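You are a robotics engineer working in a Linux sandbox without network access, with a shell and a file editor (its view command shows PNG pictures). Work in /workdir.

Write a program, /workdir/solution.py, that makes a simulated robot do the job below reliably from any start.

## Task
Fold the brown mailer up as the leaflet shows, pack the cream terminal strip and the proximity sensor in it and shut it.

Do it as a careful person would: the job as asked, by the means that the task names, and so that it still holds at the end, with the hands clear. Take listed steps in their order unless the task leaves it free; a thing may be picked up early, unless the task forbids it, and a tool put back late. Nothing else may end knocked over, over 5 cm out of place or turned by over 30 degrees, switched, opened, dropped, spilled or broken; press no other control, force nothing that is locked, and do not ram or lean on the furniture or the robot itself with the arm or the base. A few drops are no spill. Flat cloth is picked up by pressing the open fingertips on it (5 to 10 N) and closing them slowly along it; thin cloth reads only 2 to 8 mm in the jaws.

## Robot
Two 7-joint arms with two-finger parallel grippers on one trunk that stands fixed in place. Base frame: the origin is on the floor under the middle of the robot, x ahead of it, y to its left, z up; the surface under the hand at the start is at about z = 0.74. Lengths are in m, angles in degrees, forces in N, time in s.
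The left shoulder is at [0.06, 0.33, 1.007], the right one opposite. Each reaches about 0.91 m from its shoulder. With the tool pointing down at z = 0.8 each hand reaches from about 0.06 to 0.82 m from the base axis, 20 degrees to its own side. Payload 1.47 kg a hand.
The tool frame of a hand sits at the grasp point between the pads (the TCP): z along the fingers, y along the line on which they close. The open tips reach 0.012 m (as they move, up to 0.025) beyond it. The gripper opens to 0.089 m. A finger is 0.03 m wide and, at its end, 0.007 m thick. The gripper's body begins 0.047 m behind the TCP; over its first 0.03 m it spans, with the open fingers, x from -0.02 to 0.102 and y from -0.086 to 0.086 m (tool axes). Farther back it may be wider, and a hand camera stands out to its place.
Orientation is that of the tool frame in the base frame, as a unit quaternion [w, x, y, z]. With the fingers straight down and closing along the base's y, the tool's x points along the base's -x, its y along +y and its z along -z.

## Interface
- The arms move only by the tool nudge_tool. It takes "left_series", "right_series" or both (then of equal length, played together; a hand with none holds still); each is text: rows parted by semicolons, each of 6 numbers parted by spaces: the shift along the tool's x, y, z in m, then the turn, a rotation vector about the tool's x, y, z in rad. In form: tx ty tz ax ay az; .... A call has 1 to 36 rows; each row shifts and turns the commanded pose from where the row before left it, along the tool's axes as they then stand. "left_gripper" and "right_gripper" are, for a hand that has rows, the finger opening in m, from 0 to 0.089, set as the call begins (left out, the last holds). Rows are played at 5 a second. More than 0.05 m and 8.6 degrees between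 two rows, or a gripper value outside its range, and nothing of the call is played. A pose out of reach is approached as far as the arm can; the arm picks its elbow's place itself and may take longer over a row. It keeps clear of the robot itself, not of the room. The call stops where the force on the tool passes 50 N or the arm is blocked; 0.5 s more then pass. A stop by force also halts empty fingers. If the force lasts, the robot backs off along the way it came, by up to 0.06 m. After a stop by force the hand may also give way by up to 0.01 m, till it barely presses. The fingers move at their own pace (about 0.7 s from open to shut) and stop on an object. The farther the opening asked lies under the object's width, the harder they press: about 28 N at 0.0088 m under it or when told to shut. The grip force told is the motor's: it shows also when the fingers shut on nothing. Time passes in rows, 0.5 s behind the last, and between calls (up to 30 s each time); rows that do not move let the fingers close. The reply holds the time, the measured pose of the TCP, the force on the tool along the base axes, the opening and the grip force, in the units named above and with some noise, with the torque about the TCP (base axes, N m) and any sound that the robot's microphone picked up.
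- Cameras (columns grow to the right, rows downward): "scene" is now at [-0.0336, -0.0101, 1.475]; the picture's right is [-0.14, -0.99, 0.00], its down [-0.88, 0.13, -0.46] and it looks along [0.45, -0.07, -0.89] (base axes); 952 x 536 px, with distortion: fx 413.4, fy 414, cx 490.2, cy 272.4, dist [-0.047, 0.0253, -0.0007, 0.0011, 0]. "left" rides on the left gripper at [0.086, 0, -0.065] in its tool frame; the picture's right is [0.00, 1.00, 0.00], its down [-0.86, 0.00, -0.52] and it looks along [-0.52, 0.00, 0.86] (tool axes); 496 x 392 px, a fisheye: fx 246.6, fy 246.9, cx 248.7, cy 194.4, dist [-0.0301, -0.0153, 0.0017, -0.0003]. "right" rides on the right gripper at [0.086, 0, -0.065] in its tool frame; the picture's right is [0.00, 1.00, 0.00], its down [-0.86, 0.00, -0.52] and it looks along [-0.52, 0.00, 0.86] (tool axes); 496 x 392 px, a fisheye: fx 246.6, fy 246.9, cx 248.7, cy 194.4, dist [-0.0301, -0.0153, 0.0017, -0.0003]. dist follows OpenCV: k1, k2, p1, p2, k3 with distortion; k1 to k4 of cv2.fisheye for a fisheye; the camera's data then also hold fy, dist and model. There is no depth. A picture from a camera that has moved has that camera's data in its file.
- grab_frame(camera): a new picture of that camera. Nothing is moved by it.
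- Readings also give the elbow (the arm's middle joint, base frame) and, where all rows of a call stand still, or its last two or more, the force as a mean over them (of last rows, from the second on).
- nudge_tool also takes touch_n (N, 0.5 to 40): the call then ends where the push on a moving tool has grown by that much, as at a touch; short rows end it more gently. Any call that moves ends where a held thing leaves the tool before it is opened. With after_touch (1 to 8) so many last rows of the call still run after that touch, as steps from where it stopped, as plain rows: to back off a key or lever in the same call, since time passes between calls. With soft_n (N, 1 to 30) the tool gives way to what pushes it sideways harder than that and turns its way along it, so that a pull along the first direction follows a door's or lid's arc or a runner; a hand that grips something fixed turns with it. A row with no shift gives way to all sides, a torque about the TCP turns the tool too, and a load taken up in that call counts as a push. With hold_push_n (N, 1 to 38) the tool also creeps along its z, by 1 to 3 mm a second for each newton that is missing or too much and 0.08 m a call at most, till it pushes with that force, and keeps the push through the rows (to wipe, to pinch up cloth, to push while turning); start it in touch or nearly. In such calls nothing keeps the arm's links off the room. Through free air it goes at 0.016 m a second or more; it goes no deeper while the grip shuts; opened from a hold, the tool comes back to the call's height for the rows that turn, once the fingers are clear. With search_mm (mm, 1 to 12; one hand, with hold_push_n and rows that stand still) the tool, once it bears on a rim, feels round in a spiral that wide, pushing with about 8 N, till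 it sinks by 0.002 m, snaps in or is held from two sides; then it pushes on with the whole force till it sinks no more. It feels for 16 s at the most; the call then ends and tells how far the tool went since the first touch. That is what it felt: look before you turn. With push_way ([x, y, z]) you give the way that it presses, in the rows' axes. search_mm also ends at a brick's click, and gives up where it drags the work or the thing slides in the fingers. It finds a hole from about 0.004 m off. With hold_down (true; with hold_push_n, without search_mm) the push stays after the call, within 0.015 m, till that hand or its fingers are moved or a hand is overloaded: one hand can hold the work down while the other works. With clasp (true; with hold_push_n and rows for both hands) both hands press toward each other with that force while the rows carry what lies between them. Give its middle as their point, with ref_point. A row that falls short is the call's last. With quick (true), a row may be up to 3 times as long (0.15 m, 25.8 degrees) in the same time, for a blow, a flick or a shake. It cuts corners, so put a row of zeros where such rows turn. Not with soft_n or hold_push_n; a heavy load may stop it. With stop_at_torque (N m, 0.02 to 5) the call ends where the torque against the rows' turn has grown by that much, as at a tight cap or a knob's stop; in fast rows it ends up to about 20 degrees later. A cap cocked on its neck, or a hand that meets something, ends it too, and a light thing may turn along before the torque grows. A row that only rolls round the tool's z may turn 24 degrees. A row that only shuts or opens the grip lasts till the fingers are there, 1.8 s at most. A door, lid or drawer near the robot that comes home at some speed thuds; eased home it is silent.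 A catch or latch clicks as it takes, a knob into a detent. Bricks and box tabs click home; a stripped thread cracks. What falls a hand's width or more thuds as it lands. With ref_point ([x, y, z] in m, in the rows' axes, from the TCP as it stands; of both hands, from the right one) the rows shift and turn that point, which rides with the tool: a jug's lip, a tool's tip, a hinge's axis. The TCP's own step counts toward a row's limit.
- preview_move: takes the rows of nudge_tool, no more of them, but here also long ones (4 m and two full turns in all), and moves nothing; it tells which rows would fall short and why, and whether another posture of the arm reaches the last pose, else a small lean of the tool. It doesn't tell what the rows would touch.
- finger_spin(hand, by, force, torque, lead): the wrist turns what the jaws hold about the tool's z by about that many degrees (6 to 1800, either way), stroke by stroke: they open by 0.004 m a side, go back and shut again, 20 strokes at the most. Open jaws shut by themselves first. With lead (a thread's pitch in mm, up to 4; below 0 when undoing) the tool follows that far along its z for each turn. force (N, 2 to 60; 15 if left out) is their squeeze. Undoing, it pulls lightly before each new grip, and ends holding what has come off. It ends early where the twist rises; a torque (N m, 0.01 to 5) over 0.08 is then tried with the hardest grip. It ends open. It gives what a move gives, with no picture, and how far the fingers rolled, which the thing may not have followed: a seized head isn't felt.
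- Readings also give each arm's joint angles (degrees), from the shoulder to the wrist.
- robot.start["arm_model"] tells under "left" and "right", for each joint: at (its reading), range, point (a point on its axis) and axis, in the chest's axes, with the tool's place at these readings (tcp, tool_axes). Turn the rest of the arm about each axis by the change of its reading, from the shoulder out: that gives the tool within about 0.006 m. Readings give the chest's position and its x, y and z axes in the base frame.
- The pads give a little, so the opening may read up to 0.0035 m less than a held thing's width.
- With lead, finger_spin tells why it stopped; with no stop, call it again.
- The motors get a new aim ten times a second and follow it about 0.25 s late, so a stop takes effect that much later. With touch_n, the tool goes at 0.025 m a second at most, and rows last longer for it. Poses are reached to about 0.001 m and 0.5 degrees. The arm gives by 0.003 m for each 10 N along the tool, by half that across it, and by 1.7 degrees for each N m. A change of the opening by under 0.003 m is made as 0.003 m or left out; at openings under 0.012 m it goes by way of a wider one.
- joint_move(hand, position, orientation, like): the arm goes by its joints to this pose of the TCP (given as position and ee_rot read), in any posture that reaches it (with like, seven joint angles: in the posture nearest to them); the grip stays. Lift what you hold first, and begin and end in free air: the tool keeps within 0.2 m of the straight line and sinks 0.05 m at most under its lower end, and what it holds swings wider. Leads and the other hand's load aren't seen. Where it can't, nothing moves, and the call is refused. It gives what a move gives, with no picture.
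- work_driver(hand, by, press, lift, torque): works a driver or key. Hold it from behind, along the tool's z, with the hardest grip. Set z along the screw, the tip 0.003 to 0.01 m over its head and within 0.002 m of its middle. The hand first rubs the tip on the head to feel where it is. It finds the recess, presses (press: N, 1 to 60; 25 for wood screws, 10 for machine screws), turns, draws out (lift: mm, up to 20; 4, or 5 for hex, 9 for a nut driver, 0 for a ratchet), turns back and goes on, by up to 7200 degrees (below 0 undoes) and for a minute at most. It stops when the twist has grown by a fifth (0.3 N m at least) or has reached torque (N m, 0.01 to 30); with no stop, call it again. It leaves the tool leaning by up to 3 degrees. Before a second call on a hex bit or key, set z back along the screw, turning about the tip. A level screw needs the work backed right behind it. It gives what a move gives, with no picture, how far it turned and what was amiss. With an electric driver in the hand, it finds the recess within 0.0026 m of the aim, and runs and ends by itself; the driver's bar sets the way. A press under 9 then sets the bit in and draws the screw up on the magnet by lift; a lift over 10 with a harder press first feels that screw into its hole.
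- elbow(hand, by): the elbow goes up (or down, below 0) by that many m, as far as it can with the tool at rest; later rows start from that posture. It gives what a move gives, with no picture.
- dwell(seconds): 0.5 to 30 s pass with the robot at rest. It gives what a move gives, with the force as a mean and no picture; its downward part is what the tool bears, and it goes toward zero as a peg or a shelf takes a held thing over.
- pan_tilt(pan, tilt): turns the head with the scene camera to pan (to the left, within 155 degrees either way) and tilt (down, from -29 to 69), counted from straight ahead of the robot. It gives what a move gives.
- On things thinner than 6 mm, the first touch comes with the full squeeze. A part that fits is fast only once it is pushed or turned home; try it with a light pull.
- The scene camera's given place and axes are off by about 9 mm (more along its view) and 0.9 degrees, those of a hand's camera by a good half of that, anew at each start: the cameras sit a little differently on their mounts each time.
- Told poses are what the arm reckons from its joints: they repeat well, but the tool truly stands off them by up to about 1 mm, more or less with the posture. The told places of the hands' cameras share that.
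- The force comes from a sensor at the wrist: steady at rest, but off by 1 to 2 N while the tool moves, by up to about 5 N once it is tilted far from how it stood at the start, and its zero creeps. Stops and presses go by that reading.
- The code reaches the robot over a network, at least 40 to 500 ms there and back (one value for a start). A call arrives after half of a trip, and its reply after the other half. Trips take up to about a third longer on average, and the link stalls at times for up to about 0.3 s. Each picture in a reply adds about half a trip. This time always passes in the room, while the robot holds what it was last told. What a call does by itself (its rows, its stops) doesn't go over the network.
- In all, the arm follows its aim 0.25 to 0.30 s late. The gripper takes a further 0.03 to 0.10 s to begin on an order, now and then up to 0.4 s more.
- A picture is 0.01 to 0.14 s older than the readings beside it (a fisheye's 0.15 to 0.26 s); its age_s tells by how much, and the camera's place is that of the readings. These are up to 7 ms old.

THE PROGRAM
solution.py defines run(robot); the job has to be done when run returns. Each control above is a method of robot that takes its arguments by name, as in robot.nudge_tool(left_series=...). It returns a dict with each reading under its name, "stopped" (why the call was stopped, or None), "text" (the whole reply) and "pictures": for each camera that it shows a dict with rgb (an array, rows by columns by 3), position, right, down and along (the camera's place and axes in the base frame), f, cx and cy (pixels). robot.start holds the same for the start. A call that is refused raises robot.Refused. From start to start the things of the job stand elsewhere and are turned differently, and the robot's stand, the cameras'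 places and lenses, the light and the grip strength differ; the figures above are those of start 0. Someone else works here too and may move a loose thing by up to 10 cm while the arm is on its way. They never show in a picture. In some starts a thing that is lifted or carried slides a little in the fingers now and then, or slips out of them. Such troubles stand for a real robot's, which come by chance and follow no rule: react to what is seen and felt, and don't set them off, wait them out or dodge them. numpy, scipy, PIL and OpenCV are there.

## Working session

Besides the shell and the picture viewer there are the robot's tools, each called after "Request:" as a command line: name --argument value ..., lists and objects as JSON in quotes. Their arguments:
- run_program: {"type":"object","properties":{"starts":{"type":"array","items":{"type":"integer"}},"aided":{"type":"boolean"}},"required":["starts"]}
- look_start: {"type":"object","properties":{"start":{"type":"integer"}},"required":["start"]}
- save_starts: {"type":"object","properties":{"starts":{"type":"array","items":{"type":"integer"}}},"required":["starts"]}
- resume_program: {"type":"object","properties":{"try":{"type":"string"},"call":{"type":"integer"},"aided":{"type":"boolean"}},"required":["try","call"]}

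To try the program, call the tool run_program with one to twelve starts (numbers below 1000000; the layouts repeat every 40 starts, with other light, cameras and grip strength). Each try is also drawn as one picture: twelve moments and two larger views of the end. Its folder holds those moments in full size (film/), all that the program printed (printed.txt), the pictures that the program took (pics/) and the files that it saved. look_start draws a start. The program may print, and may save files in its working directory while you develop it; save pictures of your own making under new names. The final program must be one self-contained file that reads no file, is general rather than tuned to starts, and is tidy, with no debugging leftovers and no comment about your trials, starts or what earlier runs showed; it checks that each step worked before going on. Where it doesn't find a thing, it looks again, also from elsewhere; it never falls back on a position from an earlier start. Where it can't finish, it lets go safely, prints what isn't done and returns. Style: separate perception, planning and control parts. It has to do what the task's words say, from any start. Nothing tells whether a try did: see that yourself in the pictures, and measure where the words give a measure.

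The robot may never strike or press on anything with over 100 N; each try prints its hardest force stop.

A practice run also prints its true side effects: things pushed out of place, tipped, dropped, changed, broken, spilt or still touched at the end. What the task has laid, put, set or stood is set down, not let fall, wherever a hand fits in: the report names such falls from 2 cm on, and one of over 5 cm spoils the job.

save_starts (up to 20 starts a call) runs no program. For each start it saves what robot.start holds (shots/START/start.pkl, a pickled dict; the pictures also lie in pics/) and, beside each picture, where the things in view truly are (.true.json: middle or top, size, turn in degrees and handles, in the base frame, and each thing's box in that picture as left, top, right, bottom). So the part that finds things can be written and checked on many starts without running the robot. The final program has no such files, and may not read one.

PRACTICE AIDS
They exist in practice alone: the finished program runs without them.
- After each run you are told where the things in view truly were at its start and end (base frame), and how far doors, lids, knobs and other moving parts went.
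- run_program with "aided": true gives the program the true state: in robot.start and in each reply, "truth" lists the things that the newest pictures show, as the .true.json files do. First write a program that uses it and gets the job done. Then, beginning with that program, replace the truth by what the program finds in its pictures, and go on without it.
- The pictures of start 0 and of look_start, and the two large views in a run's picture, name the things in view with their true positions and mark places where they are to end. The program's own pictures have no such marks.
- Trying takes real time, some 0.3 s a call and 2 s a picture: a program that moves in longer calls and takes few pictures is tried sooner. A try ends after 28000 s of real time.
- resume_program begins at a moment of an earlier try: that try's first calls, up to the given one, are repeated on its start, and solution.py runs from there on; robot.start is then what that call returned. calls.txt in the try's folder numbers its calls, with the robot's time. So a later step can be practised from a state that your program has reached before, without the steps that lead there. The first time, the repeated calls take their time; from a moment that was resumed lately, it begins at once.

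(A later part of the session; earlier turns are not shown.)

```bash
cd /workdir; cut -c1-200 runs/043_start6/log.txt | sed -n '18,175p'
```

```text
       PLAN right way 0 cost 0.6 [  65.  -53.  -55.  121.  -30.   91. -134.]
 21    31s survey/view 25             r nudg p[ 22.8 -49.  239.2] o88.7 f[-0.1 -0.3  0.3] T(385 -51 z0 y-3.0 t0) 
 23    34s survey/view 110            r nudg p[ 22.9 -49.  240. ] o88.7 f[ 0.  -0.2 -0.2] T(385 -51 z0 y-3.0 t0) 
 25    38s survey/view 195            r nudg p[ 22.6 -48.6 239.8] o88.7 f[-0.   0.1 -0.2] T(385 -51 z0 y-3.0 t0) 
 27    41s go_home                    r nudg p[  28.5 -361.9  308.3] o88.7 f[-0.2 -0.3  0. ] T(385 -51 z0 y-3.0 t0) 
== done survey call 28 T(385 -51 z0 y-3.0 t0)
== raise_front_wall ()
 29    49s set_out                    l join p[-32.3 354.6 309.2] o88.7 f[ 0.1 -0.1 -0.6] T(385 -51 z0 y-3.0 t0) 
 30    51s set_out                    l nudg p[-35.4 349.8 298.9] o0.0 f[ 0.1  0.2 -0.6] T(385 -51 z0 y-3.0 t0) 
       PLAN left way 0 cost 0.4 [102. -88. -52. 115. -37. 115.  54.]
 31    55s approach                   l nudg p[98.3  8.5 70.7] o0.0 f[ 0.3  0.4 -0.6] T(385 -51 z0 y-3.0 t0) 
 32    FIND 385.1 -51.0 -2.9 moved 0.0 err(0.1 0.0 0.1) ag 1.00 cpu 0.2  T(385 -51 z0 y-3.0 t0)
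 33    57s approach/approach          l nudg p[99.2  8.1 22.3] o0.0 f[-0.1  0.4 -0.2] T(385 -51 z0 y-3.0 t0) 
 34    60s hold_down/touch            l nudg p[99.5  8.6  8.3] o0.0 f[-0.1  0.3  0.6] T(385 -51 z1 y-3.0 t0) STOP stopped in row 8 (left hand): the force on the tool changed by as much as was asked; t
 35    62s hold_down                  l nudg p[100.7   7.3   6.3] o0.0 f[-6.6  7.3 25.3] T(386 -53 z1 y-3.0 t0) 
 36    FIND 386.4 -52.5 -2.9 moved 2.1 err(0.4 0.5 0.1) ag 1.00 cpu 0.2  T(386 -53 z1 y-3.0 t0)
 37    66s set_out                    r join p[  54.3 -368.5  307.2] o88.7 f[-0.3  0.3  0.2] T(386 -53 z1 y-3.0 t0) 
 38    68s set_out                    r nudg p[  55.5 -368.2  296.2] o40.5 f[-0.2  0.1 -0.1] T(386 -53 z1 y-3.0 t0) 
       PLAN right way 1 cost 2.1 [ 79. -69. -50. 122. -52. 104. -53.]
 39    74s lift_front_edge/approach   r nudg p[-89.3 -28.1  14.3] o40.5 f[-0.2  0.2  0. ] T(386 -53 z1 y-3.0 t0) 
 40    75s lift_front_edge/touch      r nudg p[-89.4 -28.4   5.1] o40.5 f[-0.3 -0.5  0.8] T(386 -53 z1 y-3.0 t0) STOP stopped in row 6 (right hand): the force on the tool changed by as much as was ask
 41    78s lift_front_edge/seat       r nudg p[-98.5 -27.    2.8] o40.5 f[-0.5  0.1 -0.5] T(386 -53 z1 y-3.0 t0) 
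 42    80s lift_front_edge            r dwel p[-98.5 -27.    2.8] o40.5 f[-0.3 -0.  -0.2] T(386 -53 z1 y-3.0 t0) 
 43    81s lift_front_edge            r nudg p[-97.4 -27.3   2.4] o41.3 f[-4.7 -1.4  1.7] T(387 -53 z1 y-3.0 t0) 
 44    84s lift_front_edge            r nudg p[-94.1 -27.8  31.6] o41.3 f[-5.7 -2.1  0. ] T(388 -53 z9 y-3.0 t8) F=3 B=8 
 45    87s lift_front_edge            r nudg p[-83.1 -27.8  72.7] o41.5 f[-7.  -2.5  0.9] T(391 -53 z24 y-3.0 t19) F=7 B=15 lid=5 
 46    90s lift_front_edge            r nudg p[-61.  -27.1 110.4] o41.3 f[-4.6 -2.   1.6] T(397 -54 z35 y-3.0 t34) B=32 lid=2 
 47    92s lift_front_edge            r nudg p[-30.3 -26.5 140. ] o41.3 f[-4.8 -2.   3.4] T(406 -54 z43 y-3.0 t48) B=48 lid=0 
 48    95s lift_front_edge            r nudg p[-63.2 -26.4 105.8] o40.8 f[-2.1  0.3  0.6] T(397 -54 z33 y-3.0 t34) F=4 B=34 
 49    96s lift_front_edge/free       r nudg p[-108.7  -27.6  110.2] o40.5 f[-0.3  0.1 -0.1] T(389 -53 z16 y-3.0 t16) F=1 B=15 
 50   103s raise_front_wall/scoop     r nudg p[ 47.2 -27.  151.1] o70.5 f[-2.   0.1 -0.2] T(426 -55 z58 y-3.0 t71) F=4 B=67 lid=4 
 51   105s raise_front_wall/pinch     r nudg p[ 50.7 -27.  151.6] o70.5 f[-1.3  0.  -0.4] T(429 -55 z61 y-3.0 t74) lid=6 
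 52   106s raise_front_wall           r nudg p[ 50.7 -26.8 145.2] o2.7 f[-1.3  0.9 -0.2] T(441 -56 z61 y-3.0 t87) F=2 B=83 lid=3 
 53   119s raise_front_wall           r dwel p[ 50.8 -26.9 145.2] o2.7 f[-1.4  0.8 -0.1] T(441 -56 z60 y-3.0 t87) 
 54   123s raise_front_wall/rock      r nudg p[-22.1 -26.5 111.8] o3.2 f[ 5.1  3.4 -0.2] T(404 -55 z43 y-2.0 t46) F=40 B=45 lid=2 
 55   125s let_go/leave               l nudg p[94.8 11.1 51. ] o0.0 f[-0.2 -0.2 -0.7] T(401 -55 z43 y-3.0 t47) B=46 
 56   129s go_home                    l nudg p[-37.5 350.8 300.9] o0.0 f[-0.1 -0.  -0.2] T(401 -55 z43 y-3.0 t47) 
 57   133s raise_front_wall/lay       r nudg p[-57.5 -27.4  32.7] o3.2 f[-0.5  0.2  1.3] T(386 -55 z3 y-3.0 t2) F=86 B=40 
 58   136s raise_front_wall/drag      r nudg p[-20.2  18.4  33. ] o2.7 f[ 0.3 -0.8  1.1] T(421 -2 z4 y6.0 t2) 
 59   139s raise_front_wall/bend      r nudg p[ 3.5 23.1 22.8] o2.7 f[-0.9 -0.1  1.9] T(425 -2 z2 y5.0 t2) F=138 lfe=-2 rfe=-2 
 60   152s raise_front_wall           r dwel p[ 3.6 22.9 21.7] o3.2 f[-0.9  0.1  0.6] T(425 -2 z2 y5.0 t1) lfe=-4 rfe=-4 
 61   156s raise_front_wall/ease      r nudg p[-24.1  18.5  33.2] o2.7 f[-0.1 -0.3  0. ] T(420 -2 z4 y6.0 t2) F=80 lfe=-1 rfe=-1 
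 62   157s let_go                     r nudg p[-24.4  19.   32.8] o30.0 f[-0.2 -0.3 -0.2] T(419 -1 z1 y6.0 t0) 
 63   158s let_go/leave               r nudg p[-31.2  18.5  92.1] o30.0 f[-0.1 -0.1 -0.1] T(419 -1 z1 y6.0 t0) 
 64   161s go_home                    r nudg p[  52.4 -295.6  297.6] o30.0 f[-0.5 -0.1  0.2] T(419 -1 z1 y6.0 t0) 
 65   162s go_home                    l nudg p[-40.4 386.4 298.9] o0.0 f[ 0.5 -0.1 -1.2] T(419 -1 z1 y6.0 t0) 
 67    FIND 420.2 -1.2 6.1 moved 2.4 err(1.2 -0.2 0.1) ag 0.97 cpu 0.5 front=81 back=42 T(419 -1 z1 y6.0 t0)
== done raise_front_wall call 67 T(419 -1 z1 y6.0 t0) F=80 B=40
== raise_back_wall ()
 68   167s set_out                    l join p[ 32.  317.5 298.9] o0.0 f[-0.1  0.4  0. ] T(419 -1 z1 y6.0 t0) 
 69   168s set_out                    l nudg p[ 32.  317.5 298.9] o0.0 f[-0.1  0.3  0. ] T(419 -1 z1 y6.0 t0) 
       PLAN left way 0 cost 0.5 [ 76. -74. -56. 126. -33.  86. 131.]
 70   171s approach                   l nudg p[ -2.1 142.7  70.9] o0.0 f[0.1 0.3 0.2] T(419 -1 z1 y6.0 t0) 
 71    FIND 420.2 -1.6 6.2 moved 0.6 err(1.2 -0.6 0.2) ag 0.97 cpu 0.2  T(419 -1 z1 y6.0 t0)
 72   173s approach/approach          l nudg p[ -1.1 143.2  21.9] o0.0 f[0.2 0.3 0.3] T(419 -1 z1 y6.0 t0) 
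 73   175s hold_down/touch            l nudg p[ -1.8 143.1  10.2] o0.0 f[-0.2  0.7  1.1] T(420 -1 z1 y6.0 t0) STOP stopped in row 8 (left hand): the force on the tool changed by as much as was asked; 
 74   177s hold_down                  l nudg p[ -1.4 142.7   9.7] o0.0 f[-3.6  5.5 19.7] T(420 -2 z1 y6.0 t0) 
 75    FIND 420.5 -2.1 6.2 moved 0.6 err(0.5 -0.1 0.2) ag 0.97 cpu 0.2  T(420 -2 z1 y6.0 t0)
 76   182s set_out                    r join p[ -52.5 -334.8  296.2] o30.0 f[-0.2 -0.3  0. ] T(420 -2 z1 y6.0 t0) 
 77   184s set_out                    r nudg p[ -51.8 -334.9  296.7] o0.0 f[ 0.1 -0.5  0.2] T(420 -2 z1 y6.0 t0) 
       PLAN right way 0 cost 0.9 [  3. -22. -16. 124.  13.  84.  71.]
 78   190s raise_back_wall/approach   r nudg p[258.3 -35.3 104.8] o0.0 f[-0.2 -0.3  0. ] T(420 -2 z1 y6.0 t0) 
 79   198s raise_back_wall/raise      r nudg p[ 78.  -34.9 203.4] o0.0 f[ 0.4 -0.7 -0.1] T(420 -2 z1 y6.0 t0) B=83 lid=6 
 80   204s raise_back_wall/raise      r nudg p[ 51.3 -10.1  53.9] o0.0 f[ 0.6 -0.4  0.5] T(420 -2 z1 y6.0 t0) B=106 
 81   207s raise_back_wall/bend       r nudg p[ 24.1 -10.7  42.8] o0.0 f[ 2.  -1.5  2.5] T(417 -3 z0 y5.0 t0) B=134 lid=2 
 82   220s raise_back_wall            r dwel p[ 23.8 -10.7  42.5] o0.0 f[ 1.7 -1.7  2.4] T(417 -3 z0 y5.0 t0) 
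 83   228s raise_back_wall/ease       r nudg p[119.9 -35.1 190.9] o0.0 f[-0.1 -0.4 -0.3] T(417 -3 z1 y5.0 t0) B=78 
 84   230s raise_back_wall/ease       r nudg p[149.9 -35.6 182.6] o0.0 f[-0.2 -0.5 -0.2] T(417 -3 z1 y5.0 t0) 
 85   231s let_go/leave               r nudg p[152.2 -34.8 250.1] o0.0 f[-0.  -0.4 -0.1] T(417 -3 z1 y5.0 t0) 
 86   235s go_home                    r nudg p[ -52.8 -332.8  297.3] o0.0 f[-0.2 -0.3  0. ] T(417 -3 z1 y5.0 t0) 
 88    FIND 418.4 -3.4 5.0 moved 4.8 err(1.4 -0.4 -0.0) ag 0.96 cpu 0.5 front=83 back=79 T(417 -3 z1 y5.0 t0)
 89   237s let_go/leave               l nudg p[ -1.6 145.7  63. ] o0.0 f[ 0.1  0.2 -0.1] T(417 -3 z1 y5.0 t0) 
 90   240s go_home                    l nudg p[ 25.6 322.5 298.1] o0.0 f[0.  0.  0.1] T(417 -3 z1 y5.0 t0) 
== done raise_back_wall call 90 T(417 -3 z1 y5.0 t0) F=80 B=78
== fold_sides ()
 91   243s set_out                    l join p[ 43.1 343.3 297. ] o0.0 f[ 0.1 -0.   0.4] T(417 -3 z1 y5.0 t0) 
 92   244s set_out                    l nudg p[ 43.  343.3 297. ] o36.0 f[-0.  -0.1  0.2] T(417 -3 z1 y5.0 t0) 
       PLAN left way 0 cost 1.6 [-39. -27.  19. 128.  30.  79.  65.]
 93   247s approach                   l nudg p[-70.   26.2 110.2] o36.0 f[0.  0.2 0. ] T(417 -3 z1 y5.0 t0) 
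 94    FIND 417.6 -3.2 4.8 moved 1.2 err(0.6 -0.2 -0.2) ag 0.95 cpu 0.2  T(417 -3 z1 y5.0 t0)
 95   250s approach/approach          l nudg p[-59.   26.3  32.3] o36.0 f[-0.4  0.2  0.3] T(417 -3 z1 y5.0 t0) 
 96   251s pinch                      l nudg p[-59.3  26.3  31.1] o2.7 f[-0.3  0.2  0.5] T(419 -3 z1 y5.0 t0) F=82 
 97   252s pinch/set                  l nudg p[-55.4  26.1  31.9] o2.7 f[-0.  -0.2  0.4] T(419 -3 z1 y5.0 t1) F=89 B=76 
 98    FIND 420.4 -3.1 4.8 moved 3.0 err(1.4 -0.1 -0.2) ag 0.96 cpu 0.3 back=76 T(419 -3 z1 y5.0 t1)
 99   257s set_out                    r join p[ -11.7 -269.4  306.6] o0.0 f[-1.6 -0.5 -0.5] T(419 -3 z1 y5.0 t1) 
100   258s set_out                    r nudg p[ -11.8 -269.6  306.5] o0.0 f[-1.7 -0.7 -0.4] T(419 -3 z1 y5.0 t1) 
       PLAN right way 0 cost 0.6 [-10. -20. -14. 134.  49.  84. 154.]
101   261s fold_ears                  r nudg p[  88.2 -168.8   42. ] o0.0 f[-1.9 -0.6 -0.7] T(419 -3 z1 y5.0 t1) 
102   268s fold_ears/bend back        r nudg p[ 37.4 -72.   32.7] o0.0 f[-2.  -2.3  0.1] T(420 -2 z1 y6.0 t0) B=71 rbe=134 
103   281s fold_ears                  r dwel p[ 37.4 -72.3  32.6] o0.0 f[-2.3 -2.   0.2] T(419 -2 z1 y6.0 t1) 
104   284s fold_ears/ease back        r nudg p[  38.7 -168.    53.4] o0.0 f[-1.9 -0.3 -0.7] T(419 -3 z1 y5.0 t1) B=68 rbe=79 
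105   286s fold_ears                  r nudg p[ -83.9 -167.9   48.4] o0.0 f[-1.6 -0.8 -0.4] T(419 -3 z1 y5.0 t1) 
106   294s fold_ears/bend front       r nudg p[-27.5 -74.2  26.9] o0.0 f[-0.8 -1.9 -0.7] T(418 -3 z1 y5.0 t0) rfe=144 
107   306s fold_ears                  r dwel p[-27.4 -74.4  26.8] o0.0 f[-0.7 -1.5 -0.3] T(419 -3 z1 y5.0 t0) 
108   310s fold_ears/ease front       r nudg p[ -31.9 -164.9   48.5] o0.0 f[-0.8 -0.5 -0.4] T(419 -3 z1 y5.0 t1) rfe=86 
109   312s go_home                    r nudg p[ -44.2 -268.2  306.3] o0.0 f[-1.5 -0.8 -0.7] T(419 -3 z1 y5.0 t1) 
110   314s set_out                    r join p[ -74.4 -335.1  298.4] o0.0 f[-0.3 -0.4 -0.5] T(419 -3 z1 y5.0 t1) 
111   316s set_out                    r nudg p[ -73.2 -337.   303.4] o70.0 f[ 0.1 -0.5 -0.5] T(419 -3 z1 y5.0 t1) 
       PLAN right way 0 cost 0.4 [  8. -17. -20. 118.  10.  96.  77.]
112   319s approach                   r nudg p[119.3 -42.7 260.6] o70.0 f[ 0.2 -0.9 -0.3] T(419 -3 z1 y5.0 t1) 
113    FIND 420.1 -3.1 4.8 moved 0.4 err(1.1 -0.1 -0.2) ag 0.86 cpu 0.2  T(419 -3 z1 y5.0 t1)
114   321s approach/approach          r nudg p[102.9 -42.3 196.1] o70.0 f[-0.  -0.5 -0.4] T(419 -3 z1 y5.0 t1) 
115   323s pinch                      r nudg p[101.5 -40.7 189.7] o3.2 f[ 0.  -0.9 -0.3] T(419 -3 z1 y5.0 t0) B=76 
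116   326s pinch/set                  r nudg p[ 51.9 -40.6 195.2] o2.7 f[ 0.2 -1.2  1.5] T(419 -3 z1 y5.0 t0) B=91 
117   327s let_go                     l nudg p[-58.3  26.3  32. ] o36.0 f[-0.1  0.1  0.1] T(418 -3 z0 y5.0 t0) F=82 
118   329s let_go/leave               l nudg p[-65.   26.6 111. ] o36.0 f[0.3 0.2 0.1] T(418 -3 z1 y5.0 t0) 
119   332s go_home                    l nudg p[ 29.  344.4 296.8] o36.0 f[ 0.1 -0.1  0.1] T(417 -3 z1 y5.0 t0) 
120    FIND 418.0 -2.5 4.8 moved 2.2 err(1.0 0.5 -0.2) ag 1.00 cpu 0.3 front=81 T(417 -3 z1 y5.0 t0)
121   336s set_out                    l join p[ 55.1 277.3 306. ] o36.0 f[-0.4  0.3  0.5] T(415 -3 z1 y5.0 t0) B=89 
122   337s set_out                    l nudg p[ 55.  277.5 306.1] o0.0 f[-0.3  0.4  0.5] T(414 -3 z1 y5.0 t0) 
       PLAN left way 0 cost 0.9 [-38. -23.  11. 136.  59.  84. 155.]
123   340s fold_ears                  l nudg p[ 83.8 166.6  49.9] o0.0 f[-0.2  0.1  0.4] T(413 -3 z1 y5.0 t0) 
124   348s fold_ears/bend back        l nudg p[29.7 79.  26.1] o0.0 f[ 0.2 13.7 -2.3] T(371 -27 z6 y6.0 t3) B=73 lbe=26 lo=2 lw=2 tuck=15 
125   360s fold_ears                  l dwel p[29.7 79.  26.1] o0.0 f[ 0.5 13.4 -2.2] T(370 -27 z6 y6.0 t3) 
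126   364s fold_ears/ease back        l nudg p[ 32.1 167.   49.2] o0.0 f[-0.1  0.2  0.2] T(379 -12 z3 y5.0 t2) B=77 lbe=13 tuck=12 
127   366s fold_ears                  l nudg p[-86.2 168.4  44.9] o0.0 f[-0.1  0.4  0.2] T(379 -12 z3 y5.0 t2) 
128   373s fold_ears/bend front       l nudg p[-32.3  73.3  32.4] o0.0 f[0.1 0.8 0.2] T(379 -12 z3 y5.0 t2) F=79 
129   386s fold_ears                  l dwel p[-32.3  73.3  32.4] o0.0 f[-0.3  0.8  0.3] T(380 -12 z3 y5.0 t2) 
130   389s fold_ears/ease front       l nudg p[-36.2 164.6  52.9] o0.0 f[-0.4  0.3  0.1] T(380 -12 z3 y5.0 t2) 
131   392s go_home                    l nudg p[ 26.9 272.5 307.3] o0.0 f[-0.1  0.4  0.2] T(380 -12 z3 y5.0 t2) 
132   398s set_out                    l join p[ 49.9 274.6 306.4] o0.0 f[-0.5  0.5  0.5] T(381 -12 z3 y5.0 t1) 
133   400s set_out                    l nudg p[ 49.8 274.8 306.5] o0.0 f[-0.1  0.7  0.6] T(381 -12 z3 y5.0 t1) 
       PLAN left way 0 cost 2.6 [  69.  -85.  -65.  139.  -29.   60. -144.]
134   402s roll_in                    r nudg p[ 54.1 -85.3 202.5] o2.7 f[-0.4 -0.5  0.3] T(396 -12 z21 y5.0 t11) B=82 ro=9 rt=2 tuck=7 
135   405s roll_in/approach           l nudg p[ -4.8 255.8  47.6] o0.0 f[-0.2  0.3  0.4] T(396 -13 z21 y5.0 t11) lo=1 
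136   407s roll_in/under              l nudg p[ -5.3 192.2  51.8] o0.0 f[-0.2  0.7 -0.3] T(395 -13 z22 y5.0 t11) lo=2 lt=4 li=4 
137   410s roll_in                    r nudg p[ 55.3 -40.6 196. ] o2.7 f[-0.2 -2.7  3.5] T(392 -9 z10 y5.0 t7) B=87 lt=42 li=12 
138   413s roll_in/raise              l nudg p[ -4.9 139.8  97.5] o0.0 f[0.  0.2 0.5] T(391 -8 z2 y5.0 t1) B=80 lt=28 li=-0 
139   414s roll_in                    l nudg p[ -4.8 161.7  74.1] o60.0 f[0.  0.  0.1] T(391 -8 z2 y5.0 t1) 
140   419s roll_in/over               l nudg p[-4.3 70.1 57.2] o60.0 f[0.1 0.2 0.2] T(390 -8 z2 y5.0 t1) tuck=8 
141   429s roll_in                    l dwel p[-4.2 70.2 57.4] o60.0 f[0.3 0.1 0.3] T(390 -8 z2 y5.0 t1) 
142   431s roll_in                    l nudg p[-4.  69.7 42.7] o60.0 f[ 0.8 -0.2  0.5] T(390 -8 z2 y5.0 t1) 
143   432s roll_in                    l nudg p[-3.9 71.  38.7] o55.3 f[0.  0.3 0.3] T(390 -8 z2 y5.0 t1) 
144   434s roll_in                    l nudg p[-4.5 72.  34.5] o49.3 f[ 0.4 -0.   0.3] T(390 -8 z2 y5.0 t1) 
145   435s roll_in                    l nudg p[-4.1 75.  29.6] o42.0 f[ 0.3 -0.   0.4] T(390 -8 z2 y5.0 t1) 
146   436s roll_in                    l nudg p[-3.7 78.3 25.5] o35.2 f[0.  0.1 0.3] T(390 -8 z2 y5.0 t1) 
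147   438s roll_in                    l nudg p[-3.7 81.4 22.4] o29.3 f[0.4 0.1 0.4] T(390 -8 z2 y5.0 t1) 
148   439s roll_in                    l nudg p[-4.2 84.3 23.2] o23.2 f[ 0.4 -0.1  0.4] T(390 -8 z2 y5.0 t1) 
149   440s roll_in                    l nudg p[-4.2 87.  24.1] o17.3 f[ 0.4 -0.   0.3] T(390 -8 z2 y5.0 t1) 
150   441s roll_in                    l nudg p[-4.2 90.6 25.8] o4.0 f[0.3 0.1 0.4] T(390 -8 z2 y5.0 t1) 
151   442s roll_in                    l nudg p[-4.2 90.1 25.4] o18.0 f[ 0.6 -0.1  0.5] T(390 -8 z2 y5.0 t1) 
152   444s roll_in                    l nudg p[-4.3 90.1 25.8] o4.5 f[ 0.4 -0.   0.6] T(390 -8 z2 y5.0 t1) 
153   445s roll_in                    l nudg p[-4.2 90.1 25.5] o21.5 f[ 0.4 -0.3  0.2] T(390 -8 z2 y5.0 t1) 
154   447s roll_in                    l nudg p[-4.8 90.3 86.8] o21.5 f[ 0.2 -0.   0.7] T(390 -8 z2 y5.0 t1) 
155   448s roll_in/clear              l nudg p[-14.2  89.9  82.3] o0.0 f[ 0.4 -0.1  0.6] T(390 -8 z2 y5.0 t1) 
156   451s roll_in/press              l nudg p[-14.1  90.   60.5] o0.0 f[0.  0.2 0.4] T(390 -8 z2 y5.0 t1) 
157   452s let_go/leave               l nudg p[-15.5  90.  112.6] o0.0 f[ 0.1 -0.3  0.4] T(390 -8 z2 y5.0 t1) 
158   455s go_home                    l nudg p[ 49.4 391.9 296.4] o0.0 f[ 0.3 -0.4  0.1] T(390 -7 z2 y5.0 t1) ro=0 
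```

```bash
cd /workdir; for n in 026 027 028 029 030 031 032 033 034; do echo "--- $n: $(sed -n '/^def run/,$p' runs/${n}_start6/solution.py | tr '\n' ';' | tr -s ' ' | cut -c1-330)"; tail -n 5 runs/${n}_start6/printed.txt | cut -c1-210; done
```

```text
--- 026: def run(robot):; g = Rig(robot); g.quiet = True; M = locate(g); s = 1; A, B = HAND[s], HAND[-s]; g.shift(A, [0, 0, 0.001]); carry(g, M, s, (0.47, -0.04), 0); M = locate(g); fold_ear(g, M, -s, -1, 148); fold_ear(g, M, -s, 1, 148); locate(g);
           ~~~~~~~~~~~~^^
Refused: row 1 steps farther than a row can; nothing moved
--- 027: def run(robot):; g = Rig(robot); g.quiet = True; M = locate(g); s = -1; A, B = HAND[s], HAND[-s]; g.jump(A, at(M, (40, s * 220, 120), SIDE(s, 55, 15), TIP)); fold_ear(g, M, s, 1, M.ang['B']); fold_ear(g, M, s, -1, 90); raise_side(g, M, s); roll_in(g, M, s); g.snap('scene', 'b'); locate(g);
w        p[ -4.5 -81.   31.5] f[-4.5 11.2 13.4] c[ 1.8 -3.2  2. ] y0 t0 F=89.3 B=70.1 rfe=89.5 rbe=89.3 ro=89.5 rt=32.1 ri=111.4
open     p[ -5.7 -76.5  33.2] f[-0.6  1.6  2.1] c[ 0.8 -0.2  2. ] y0 t0 F=89.9 B=70.5 rfe=89.5 rbe=89.2 ro=89.3 rt=30.9 ri=108.9
   ! stopped in row 3 (right hand): the held thing left the tool; the commanded pose is now the measured one
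away     p[ -4.7 -89.9 103.5] f[-0.5  0.2  0.2] c[ 1.8 -0.2  4. ] y0 t1 F=89.9 B=70.6 rfe=88.1 rbe=78.1 ro=50.9 rt=30.4 ri=64.5
locate [470.2 -40. ] 0.0 5 F=89.8 B=70.6 rfe=88.1 rbe=78.0 ro=50.9 rt=30.4 ri=64.4
--- 028: def run(robot):; g = Rig(robot); g.quiet = True; M = locate(g); s = -1; A, B = HAND[s], HAND[-s]; right_back(g, M, s); raise_side(g, M, s); roll_in(g, M, s); g.snap('scene', 'b'); locate(g);
roll 23  p[ -5.5 -86.   27.5] f[-2.5  7.   4.5] c[ 0.8 -2.2  3. ] y0 t1 F=89.8 B=76.6 rfe=89.5 rbe=89.4 ro=89.6 rt=45.5 ri=114.8
w        p[ -5.6 -88.1  27.3] f[-2.  4.  4.] c[ 0.8 -2.2  2. ] y0 t1 F=89.7 B=77.7 rfe=89.5 rbe=89.5 ro=89.9 rt=49.0 ri=118.0
open     p[ -5.1 -87.   28.1] f[0.2 2.1 2.5] c[ 0.8 -0.2  2. ] y0 t1 F=90.0 B=78.6 rfe=89.5 rbe=89.4 ro=89.4 rt=48.3 ri=110.8
away     p[ -5.6 -90.7 105.2] f[ 0.1 -0.1  0.2] c[0.8 0.8 2. ] y0 t1 F=90.1 B=78.5 rfe=88.1 rbe=78.0 ro=51.0 rt=35.0 ri=67.7
locate [469.8 -39.2] 0.0 5 F=90.1 B=78.5 rfe=88.1 rbe=78.0 ro=51.0 rt=35.0 ri=67.7
--- 029: def run(robot):; g = Rig(robot); g.quiet = True; M = locate(g); s = -1; A, B = HAND[s], HAND[-s]; roll_in(g, M, s); g.snap('scene', 'b'); locate(g);
w        p[ -4.6 -81.7  31.2] f[-3.5 10.5 11.5] c[-0.8 -2.8  3. ] y0 t1 F=89.6 B=76.0 rfe=89.5 rbe=89.3 ro=89.3 rt=40.3 ri=110.6
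open     p[ -5.8 -79.5  31.4] f[0.2 2.2 0.4] c[-1.8 -0.8  2. ] y0 t1 F=90.1 B=76.4 rfe=89.5 rbe=89.3 ro=89.4 rt=40.4 ri=111.4
   ! stopped in row 3 (right hand): the held thing left the tool; the commanded pose is now the measured one
away     p[ -5.1 -90.8  88.1] f[ 0.1 -0.2  0. ] c[-0.8  0.2  2. ] y0 t0 F=90.0 B=76.4 rfe=88.1 rbe=78.3 ro=55.0 rt=32.8 ri=66.6
locate [469.6 -39. ] 0.2 5 F=90.0 B=76.3 rfe=88.1 rbe=78.1 ro=55.8 rt=33.1 ri=67.0
--- 030: def run(robot):; g = Rig(robot); g.quiet = True; M = locate(g); s = -1; A, B = HAND[s], HAND[-s]; for i in range(6):; g.wait(3); note(g, M, 'w %.1f' % (1000 * g.last[A + '_opening']), A); g.snap('left', 'l'); g.snap('right', 'r'); g.shift(A, [0, 0, -.006], step=.002); note(g, M, 'down %.1f' % (1000 * g.last[A + '_opening']), A);
down 9.2 p[ -5.6 -87.7  25.6] f[-6.6 -0.8 15.2] c[0.4 2.  2. ] y0 t1 F=90.0 B=81.4 rfe=89.9 rbe=90.0 ro=90.4 rt=60.4 ri=119.2
w 9.2    p[ -4.6 -87.4  25.4] f[-4.1 -0.8 13.9] c[0.4 3.  2. ] y0 t1 F=89.9 B=81.6 rfe=89.9 rbe=90.0 ro=90.4 rt=61.1 ri=118.5
open     p[ -3.8 -87.1  25.7] f[-0.1  1.   0.6] c[0.4 3.  2. ] y0 t1 F=89.9 B=81.6 rfe=89.5 rbe=89.4 ro=89.4 rt=54.7 ri=109.9
away     p[ -5.6 -87.2 120.6] f[ 0.1 -0.2 -0.1] c[0.4 3.  2. ] y0 t1 F=90.1 B=80.6 rfe=88.1 rbe=79.4 ro=51.7 rt=35.0 ri=72.5
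locate [469.8 -39.2] 0.0 5 F=90.1 B=80.6 rbe=79.4 ro=51.6 rt=35.0 ri=72.5
--- 031: def run(robot):; g = Rig(robot); g.quiet = True; M = locate(g); s = -1; A, B = HAND[s], HAND[-s]; def P(x, z, ph): return at(M, (x, s * 89.8, z), ry(-ph) @ DOWN, TIP); g.go(A, [P(-5, 28, 0)], grip=.013); note(g, M, 'o %.1f' % (1000 * g.last[A + '_opening']), A); g.go(A, [P(26, 32, 35)], step=.006, rot=4); note(g, M, 'pitched', A
w 12.7   p[ 25.9 -89.   24.5] f[-4.1  2.3 22.1] c[1.2 0.  2. ] y0 t1 F=89.8 B=82.5 rfe=89.5 rbe=89.5 ro=89.8 rt=69.7 ri=107.6
w 9.2    p[ 26.  -89.3  24.3] f[-3.2  2.6 19.5] c[0.2 1.  2. ] y0 t1 F=89.8 B=82.7 rfe=89.5 rbe=89.5 ro=89.9 rt=71.7 ri=108.4
open     p[ 24.9 -89.9  24.5] f[-1.1  0.4  1.6] c[0.2 1.  2. ] y0 t1 F=90.0 B=82.7 rfe=89.5 rbe=89.5 ro=89.9 rt=70.2 ri=108.8
away     p[ 25.4 -90.  116.1] f[-1.6  0.4  0.2] c[0.2 1.  2. ] y0 t1 F=90.0 B=82.6 rfe=89.5 rbe=89.5 ro=89.9 rt=69.3 ri=109.7
locate [469.8 -39.2] 0.0 5 F=90.0 B=82.6 rfe=89.5 rbe=89.5 ro=89.9 rt=69.2 ri=109.7
--- 032: def run(robot):; g = Rig(robot); g.quiet = True; M = locate(g); s = -1; A, B = HAND[s], HAND[-s]; H = SIDE(s, 30); g.go(A, [M.tip((0, s * 190, 90), H)], grip=0); hold(g, M, A, 0, s * 135, H, 12, z=5); note(g, M, 'held', A); g.grip(B, .03); g.shift(B, [0, 0, .06]); note(g, M, 'free', B); pinch_tuck(g, M, -s, 76); unhold(g, A); ra
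w 52.0   p[ -3.9 -76.5  26.2] f[ 0.7 21.3 13. ] c[ -6.3 -10.2   2. ] y1 t0 F=85.6 B=87.4 rfe=88.8 rbe=88.9 ro=85.2 rt=25.1 ri=110.0 lid=2.4
open     p[ -2.9 -69.   31. ] f[-1.2  6.9  4.2] c[-5.3 -8.2  3. ] y2 t1 F=85.6 B=87.4 rfe=88.6 rbe=88.8 ro=84.1 rt=34.7 ri=98.1 tuck=1.8
   ! stopped in row 2 (right hand): the held thing left the tool; the commanded pose is now the measured one
open     p[ 54.8  34.9 201.2] f[ 0.5  0.6 -0.2] c[ -3.3 -19.2   2. ] y1 t0 F=83.6 B=83.6 rfe=89.1 rbe=89.1 ro=87.6 rt=65.1 ri=83.8
locate [465.9 -74.7] 1.4 4 F=83.6 B=83.5 rfe=89.0 rbe=89.0 ro=87.3 rt=61.1 ri=85.3
--- 033: def run(robot):; g = Rig(robot); g.quiet = True; M = locate(g); s = -1; A, B = HAND[s], HAND[-s]; H = SIDE(s, 30); g.go(A, [M.tip((0, s * 190, 90), H)], grip=0); hold(g, M, A, 0, s * 135, H, 12, z=5); note(g, M, 'held', A); g.grip(B, .03); g.shift(B, [0, 0, .06]); note(g, M, 'free', B); pinch_tuck(g, M, -s, 76); unhold(g, A); ra
roll 16  p[ -5.1 -89.9  27.5] f[-2.1  1.6  5.4] c[-2.3 -2.2  2. ] y1 t0 F=84.0 B=88.7 rfe=89.4 rbe=89.5 ro=89.2 rt=75.3 ri=95.8 lid=2.3
w 14.7   p[ -5.1 -90.3  27.5] f[-2.   1.2  5.3] c[-2.3 -2.2  1. ] y1 t0 F=84.0 B=88.7 rfe=89.4 rbe=89.5 ro=89.3 rt=73.3 ri=99.4 lid=2.3
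open     p[ -5.3 -90.   27.8] f[-0.3  0.3  0.1] c[-2.3 -2.2  2. ] y0 t0 F=83.9 B=88.7 rfe=89.5 rbe=89.5 ro=89.6 rt=69.8 ri=106.2 lid=2.3
open     p[ 52.8  37.8 200.4] f[0.3 0.4 0. ] c[-2.3 -2.2  1. ] y0 t0 F=83.9 B=88.7 rfe=89.5 rbe=89.5 ro=89.6 rt=69.8 ri=106.1
locate [466.7 -41.9] 0.1 4 F=83.9 B=88.7 rfe=89.5 rbe=89.5 ro=89.6 rt=69.8 ri=106.1
--- 034: def run(robot):; g = Rig(robot); g.quiet = True; M = locate(g); s = -1; A, B = HAND[s], HAND[-s]; def P(x, z, ph): return at(M, (x, s * 89.8, z), ry(-ph) @ DOWN, TIP); o = lambda: '%.1f' % (1000 * g.last[A + '_opening']); g.go(A, [P(-5, 20, 10)]); for i in range(2):; g.grip(A, .004); note(g, M, 'sq ' + o(), A); g.wait(2); note(g
top      p[  0.5 -89.5  69.7] f[-0.4  0.4  1.6] c[-0.7 -0.1  2. ] y0 t0 F=87.5 B=88.9 rfe=89.5 rbe=89.5 ro=89.6 rt=80.5 ri=98.8 lid=1.7
top      p[  0.6 -89.4  69.3] f[-3.4  1.3  9.2] c[-0.7 -0.1  2. ] y0 t0 F=87.8 B=89.0 rfe=89.5 rbe=89.5 ro=89.6 rt=80.5 ri=98.8 lid=1.7
top      p[  0.7 -89.5  69.3] f[-3.1  0.9  9. ] c[-0.7 -0.1  2. ] y0 t0 F=87.8 B=89.0 rfe=89.5 rbe=89.5 ro=89.6 rt=80.5 ri=98.8 lid=1.7
away     p[ -0.  -89.4  95. ] f[-0.5  0.3  0.5] c[-0.7 -0.1  2. ] y0 t0 F=87.8 B=89.0 rfe=89.5 rbe=89.5 ro=89.6 rt=80.5 ri=98.8
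locate [466.4 -41.9] 0.2 4 F=87.8 B=89.0 rfe=89.5 rbe=89.5 ro=89.6 rt=80.5 ri=98.8 lid=1.6
```

```bash
cd /workdir; grep -h -E "^(front|w |top|rest) " runs/02[0-5]_start6/printed.txt | cut -c1-150 | head -30; for n in 021 022 023 024 025; do echo "--- $n: $(sed -n '/^def run/,$p' runs/${n}_start6/solution.py | tr '\n' ';' | tr -s ' ' | cut -c1-300)"; done; grep -h -o -E "(F|B)=1[3-9][0-9]\.?[0-9]*" runs/0[0-4]*/printed.txt | sort | uniq -c | sort -k2 | tail -12
```

```text
front    p[-23.  -17.7  33.3] f[-4.8  0.6  5. ] c[0.6 0.6 1. ] y-4 t0 F=137.9 B=53.6 lfe=-3.3 rfe=-3.9
w        p[-22.4 -17.5  33. ] f[-4.   0.2  4.4] c[0.6 0.6 1. ] y-4 t0 F=138.6 B=53.6 lfe=-5.5 rfe=-5.5
rest     p[-75.2 -16.9 100. ] f[ 0.  -0.2 -0.3] c[0.6 0.6 1. ] y-4 t0 F=82.5 B=53.6
top      p[21.7  1.7 40.2] f[2.6 0.4 4.4] c[-4.2 -0.1  1. ] y-2 t0 F=82.4 B=134.2 lid=-4.9 rw=-46.0
w        p[21.7  1.7 40. ] f[2.6 0.3 4.2] c[-4.2 -0.1  1. ] y-2 t0 F=82.4 B=134.3 lid=-4.9 rw=-45.8
rest     p[83.3 -0.1 80.3] f[ 0.   0.  -0.2] c[-4.2 -0.1  1. ] y-2 t0 F=82.4 B=129.8 lid=2.0 rw=-44.4
front    p[-22.8 -17.9  33.2] f[-4.9  1.2  6.1] c[0.6 0.6 1. ] y-4 t0 F=138.4 B=53.6 lfe=-3.8 rfe=-4.3
w        p[-22.3 -17.8  32.9] f[-3.8  0.5  5.2] c[ 0.7 -0.4  1. ] y-4 t0 F=139.2 B=53.6 lfe=-6.4 rfe=-6.4
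rest     p[-74.8 -17.3  99.6] f[ 0.2  0.2 -0.3] c[ 0.7 -0.4  2. ] y-4 t0 F=82.8 B=53.6
top      p[21.   0.8 39.9] f[ 5.3 -0.6  3.6] c[-1.  -0.5  1. ] y-3 t0 F=82.8 B=137.5 lbe=-2.5 rbe=-3.3 lid=1.7
w        p[19.8  0.7 39.1] f[ 3.5 -0.2  3.2] c[-1.  -0.5  1. ] y-3 t0 F=82.8 B=139.1 lbe=-6.7 rbe=-6.7 lid=1.7
rest     p[84.7  0.  80.1] f[ 0.3  0.2 -0.9] c[-1.  -0.5  2. ] y-3 t0 F=82.8 B=80.9
w        p[-26.3 -70.9  37.6] f[ 0.1 -1.2 -0.2] c[ 1.9 -0.2  2. ] y-3 t0 F=89.8 B=76.5 rfe=143.6
rest     p[ -39.  -125.4   37.8] f[-0.3 -0.5  0. ] c[ 1.9 -0.2  2. ] y-3 t0 F=89.9 B=76.5 rfe=85.6
w        p[ 32.6 -99.1  46.6] f[ 1.2 -4.3  5.6] c[-1.1 16.7  4. ] y-3 t1 F=89.5 B=125.1 rfe=85.6 rbe=8.9 ro=-4.8 rt=3.4 lid=-20.8 rw=3.9
rest     p[ 34.2 -91.3  45.9] f[ 0.5 -3.9  8.5] c[ 0.5 23.8  4. ] y-2 t1 F=89.9 B=126.8 rfe=85.6 rbe=8.9 ro=-5.1 rt=3.7 lid=-23.7
--- 021: def run(robot):; g = Rig(robot); g.quiet = True; M = Frame.__new__(Frame); M.o = np.array([.385, -.051, .74]); M.R = rz(-3); s = 1; A, B = HAND[s], HAND[-s]; robot.grab_frame(camera='scene'); o = 0.06; W = ry(-10) @ OUT(s); off = [0, -s * o / 2, tiplen(o)]; y = s * 35; def pt(a, depth=20):; c, sn = 
--- 022: def run(robot):; g = Rig(robot); g.quiet = True; M = Frame.__new__(Frame); M.o = np.array([.385, -.051, .74]); M.R = rz(-3); s = 1; A, B = HAND[s], HAND[-s]; robot.grab_frame(camera='scene'); off = (0, 0, .0245); y = s * 40; def pin(th, be, r=33):; c, sn = cs(th); c2, s2 = cs(be); return at(M, (56.5
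--- 023: def run(robot):; g = Rig(robot); g.quiet = True; M = Frame.__new__(Frame); M.o = np.array([.384, -.052, .74]); M.R = rz(-3.6); s = 1; A, B = HAND[s], HAND[-s]; robot.grab_frame(camera='scene'); H = rx(s * 20) @ OUT(-s); g.go(B, [M.tip((10, -s * 190, 130), H), M.tip((10, -s * 130, 60), H)]); hold(g, 
--- 024: def run(robot):; g = Rig(robot); g.quiet = True; M = locate(g); s = 1; A, B = HAND[s], HAND[-s]; H = rx(s * 20) @ OUT(-s); g.go(B, [M.tip((10, -s * 190, 130), H), M.tip((10, -s * 150, 60), H)]); hold(g, M, B, 0, -s * 135, H, 25, z=7); note(g, M, 'held', B); over_front(g, M, s); M = locate(g); over_b
--- 025: def run(robot):; g = Rig(robot); g.quiet = True; M = locate(g); s = 1; A, B = HAND[s], HAND[-s]; H = rx(s * 30) @ OUT(-s); g.go(B, [M.tip((10, -s * 190, 130), H), M.tip((10, -s * 150, 60), H)]); hold(g, M, B, 0, -s * 143, H, 25, z=10); note(g, M, 'held', B); over_front(g, M, s); M = locate(g); over_
      1 B=139.1
      1 F=136.6
      1 F=137.9
      1 F=138.4
      1 F=138.6
      1 F=139.2
      1 F=141.9
      1 F=143.2
      1 F=144.7
      1 F=145.4
      1 F=151.1
      1 F=160.9
```

```bash
cd /workdir; grep -n -E "F=1(4[1-9]|[5-9][0-9])" -A2 runs/0[0-4]*/printed.txt | cut -c1-220 | head -30; head -c 1500 runs/043_start6/calls.txt; ls runs/043_start6 runs/043_start6/pics | head -40 | tr '\n' ' '; stat -c '%y %n' runs/043_start6/pics/* | sed -n '1p;10p;30p;$p'
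```

```text
runs/023_start6/printed.txt:5:140 F=136.6 f[-4.3  2.7] | 150 F=141.9 f[-6.6  8.4] | w F=143.2 f[-4.6  6.5] | 70 F=85.4 f[0.3 0.2] | 
runs/023_start6/printed.txt:6:160 F=145.4 f[-9.8 19.4] | 170 F=151.1 f[-14.1  28.8] | w F=160.9 f[-3.3 11.5] | 150 F=144.7 f[-0.2  1.5] | 130 F=121.3 f[-0.8  0.3] | 110 F=100.0 f[-0.1  0.2] | 70 F=96.5 f[0.2 0.4] | w F=9
runs/023_start6/printed.txt-7- t=None ([0.392, -0.052, 0.741], -96.0, 0) F=96 B=54 lfe=-42 rfe=-42 lbe=0 rbe=0 lo=-0 ro=-0 lt=0 rt=0 ri=-0 lid=-0 rw=0
1 0.9 s nudge_tool
2 3.2 s nudge_tool
3 4.2 s nudge_tool
4 5.8 s nudge_tool
5 7.0 s pan_tilt
6 7.2 s grab_frame
7 8.8 s nudge_tool
8 9.7 s nudge_tool
9 9.9 s grab_frame
10 12.7 s joint_move
11 13.8 s nudge_tool
12 16.2 s nudge_tool
13 16.4 s grab_frame
14 19.4 s nudge_tool
15 19.7 s grab_frame
16 22.7 s nudge_tool
17 22.9 s grab_frame
18 26.1 s nudge_tool
19 27.7 s joint_move
20 28.8 s nudge_tool
21 31.2 s nudge_tool
22 31.4 s grab_frame
23 34.4 s nudge_tool
24 34.6 s grab_frame
25 37.6 s nudge_tool
26 37.8 s grab_frame
27 41.2 s nudge_tool
28 41.4 s grab_frame
29 48.6 s joint_move
30 51.1 s nudge_tool
31 55.2 s nudge_tool
32 55.5 s grab_frame
33 57.3 s nudge_tool
34 59.8 s nudge_tool
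35 61.5 s nudge_tool
36 61.7 s grab_frame
37 66.2 s joint_move
38 67.7 s nudge_tool
39 73.5 s nudge_tool
40 75.3 s nudge_tool
41 78.3 s nudge_tool
42 79.5 s dwell
43 81.2 s nudge_tool
44 84.0 s nudge_tool
45 86.8 s nudge_tool
46 89.5 s nudge_tool
47 92.2 s nudge_tool
48 94.6 s nudge_tool
49 95.9 s nudge_tool
50 103.0 s nudge_tool
51 104.7 s nudge_tool
52 106.4 s nudge_tool
53 119.2 s dwell
54 122.9 s nudge_tool
55 125.3 s nudge_tool
56 129.2 s nudge_tool
57 132.9 s nudge_tool
58 136.1 s nudge_tool
59 139.4 s nudge_tool
60 152.1 s dwell
61 155.8 s nudge_tool
62 157.2 s nudge_tool
63 158.5 s nudge_tool
64 161.4 s nudge_tool
65 162.3 s nudge_tool
66 162.5 s grab_frame
67 162.8 s grab_frame
68 166.9 s joint_move
69 168.1 s nudge_tool
70 170.6 s nudge_tool
71 170.8 s grab_frame
72 172.7 s nudge_tool
runs/043_start6: calls.txt film film.png log.txt pics pics.pkl printed.txt solution.py states.pkl  runs/043_start6/pics: 000_left.json 000_left.png 000_right.json 000_right.png 000_scene.json 000_scene.png 007_scene.json 007_scene.png 010_scene.json 010_scene.png 015_left.json 015_left.png 017_left.json 017_left.png 020_left.json 020_left.png 026_right.json 026_right.png 029_right.json 029_right.png 031_right.json 031_right.png 034_scene.json 034_scene.png 040_scene.json 040_scene.png 045_scene.json 045_scene.png 1970-01-01 00:00:00.000000000 +0000 runs/043_start6/pics/000_left.json
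1970-01-01 00:00:00.000000000 +0000 runs/043_start6/pics/010_scene.png
1970-01-01 00:00:00.000000000 +0000 runs/043_start6/pics/086_scene.png
1970-01-01 00:00:00.000000000 +0000 runs/043_start6/pics/148_scene.png
```

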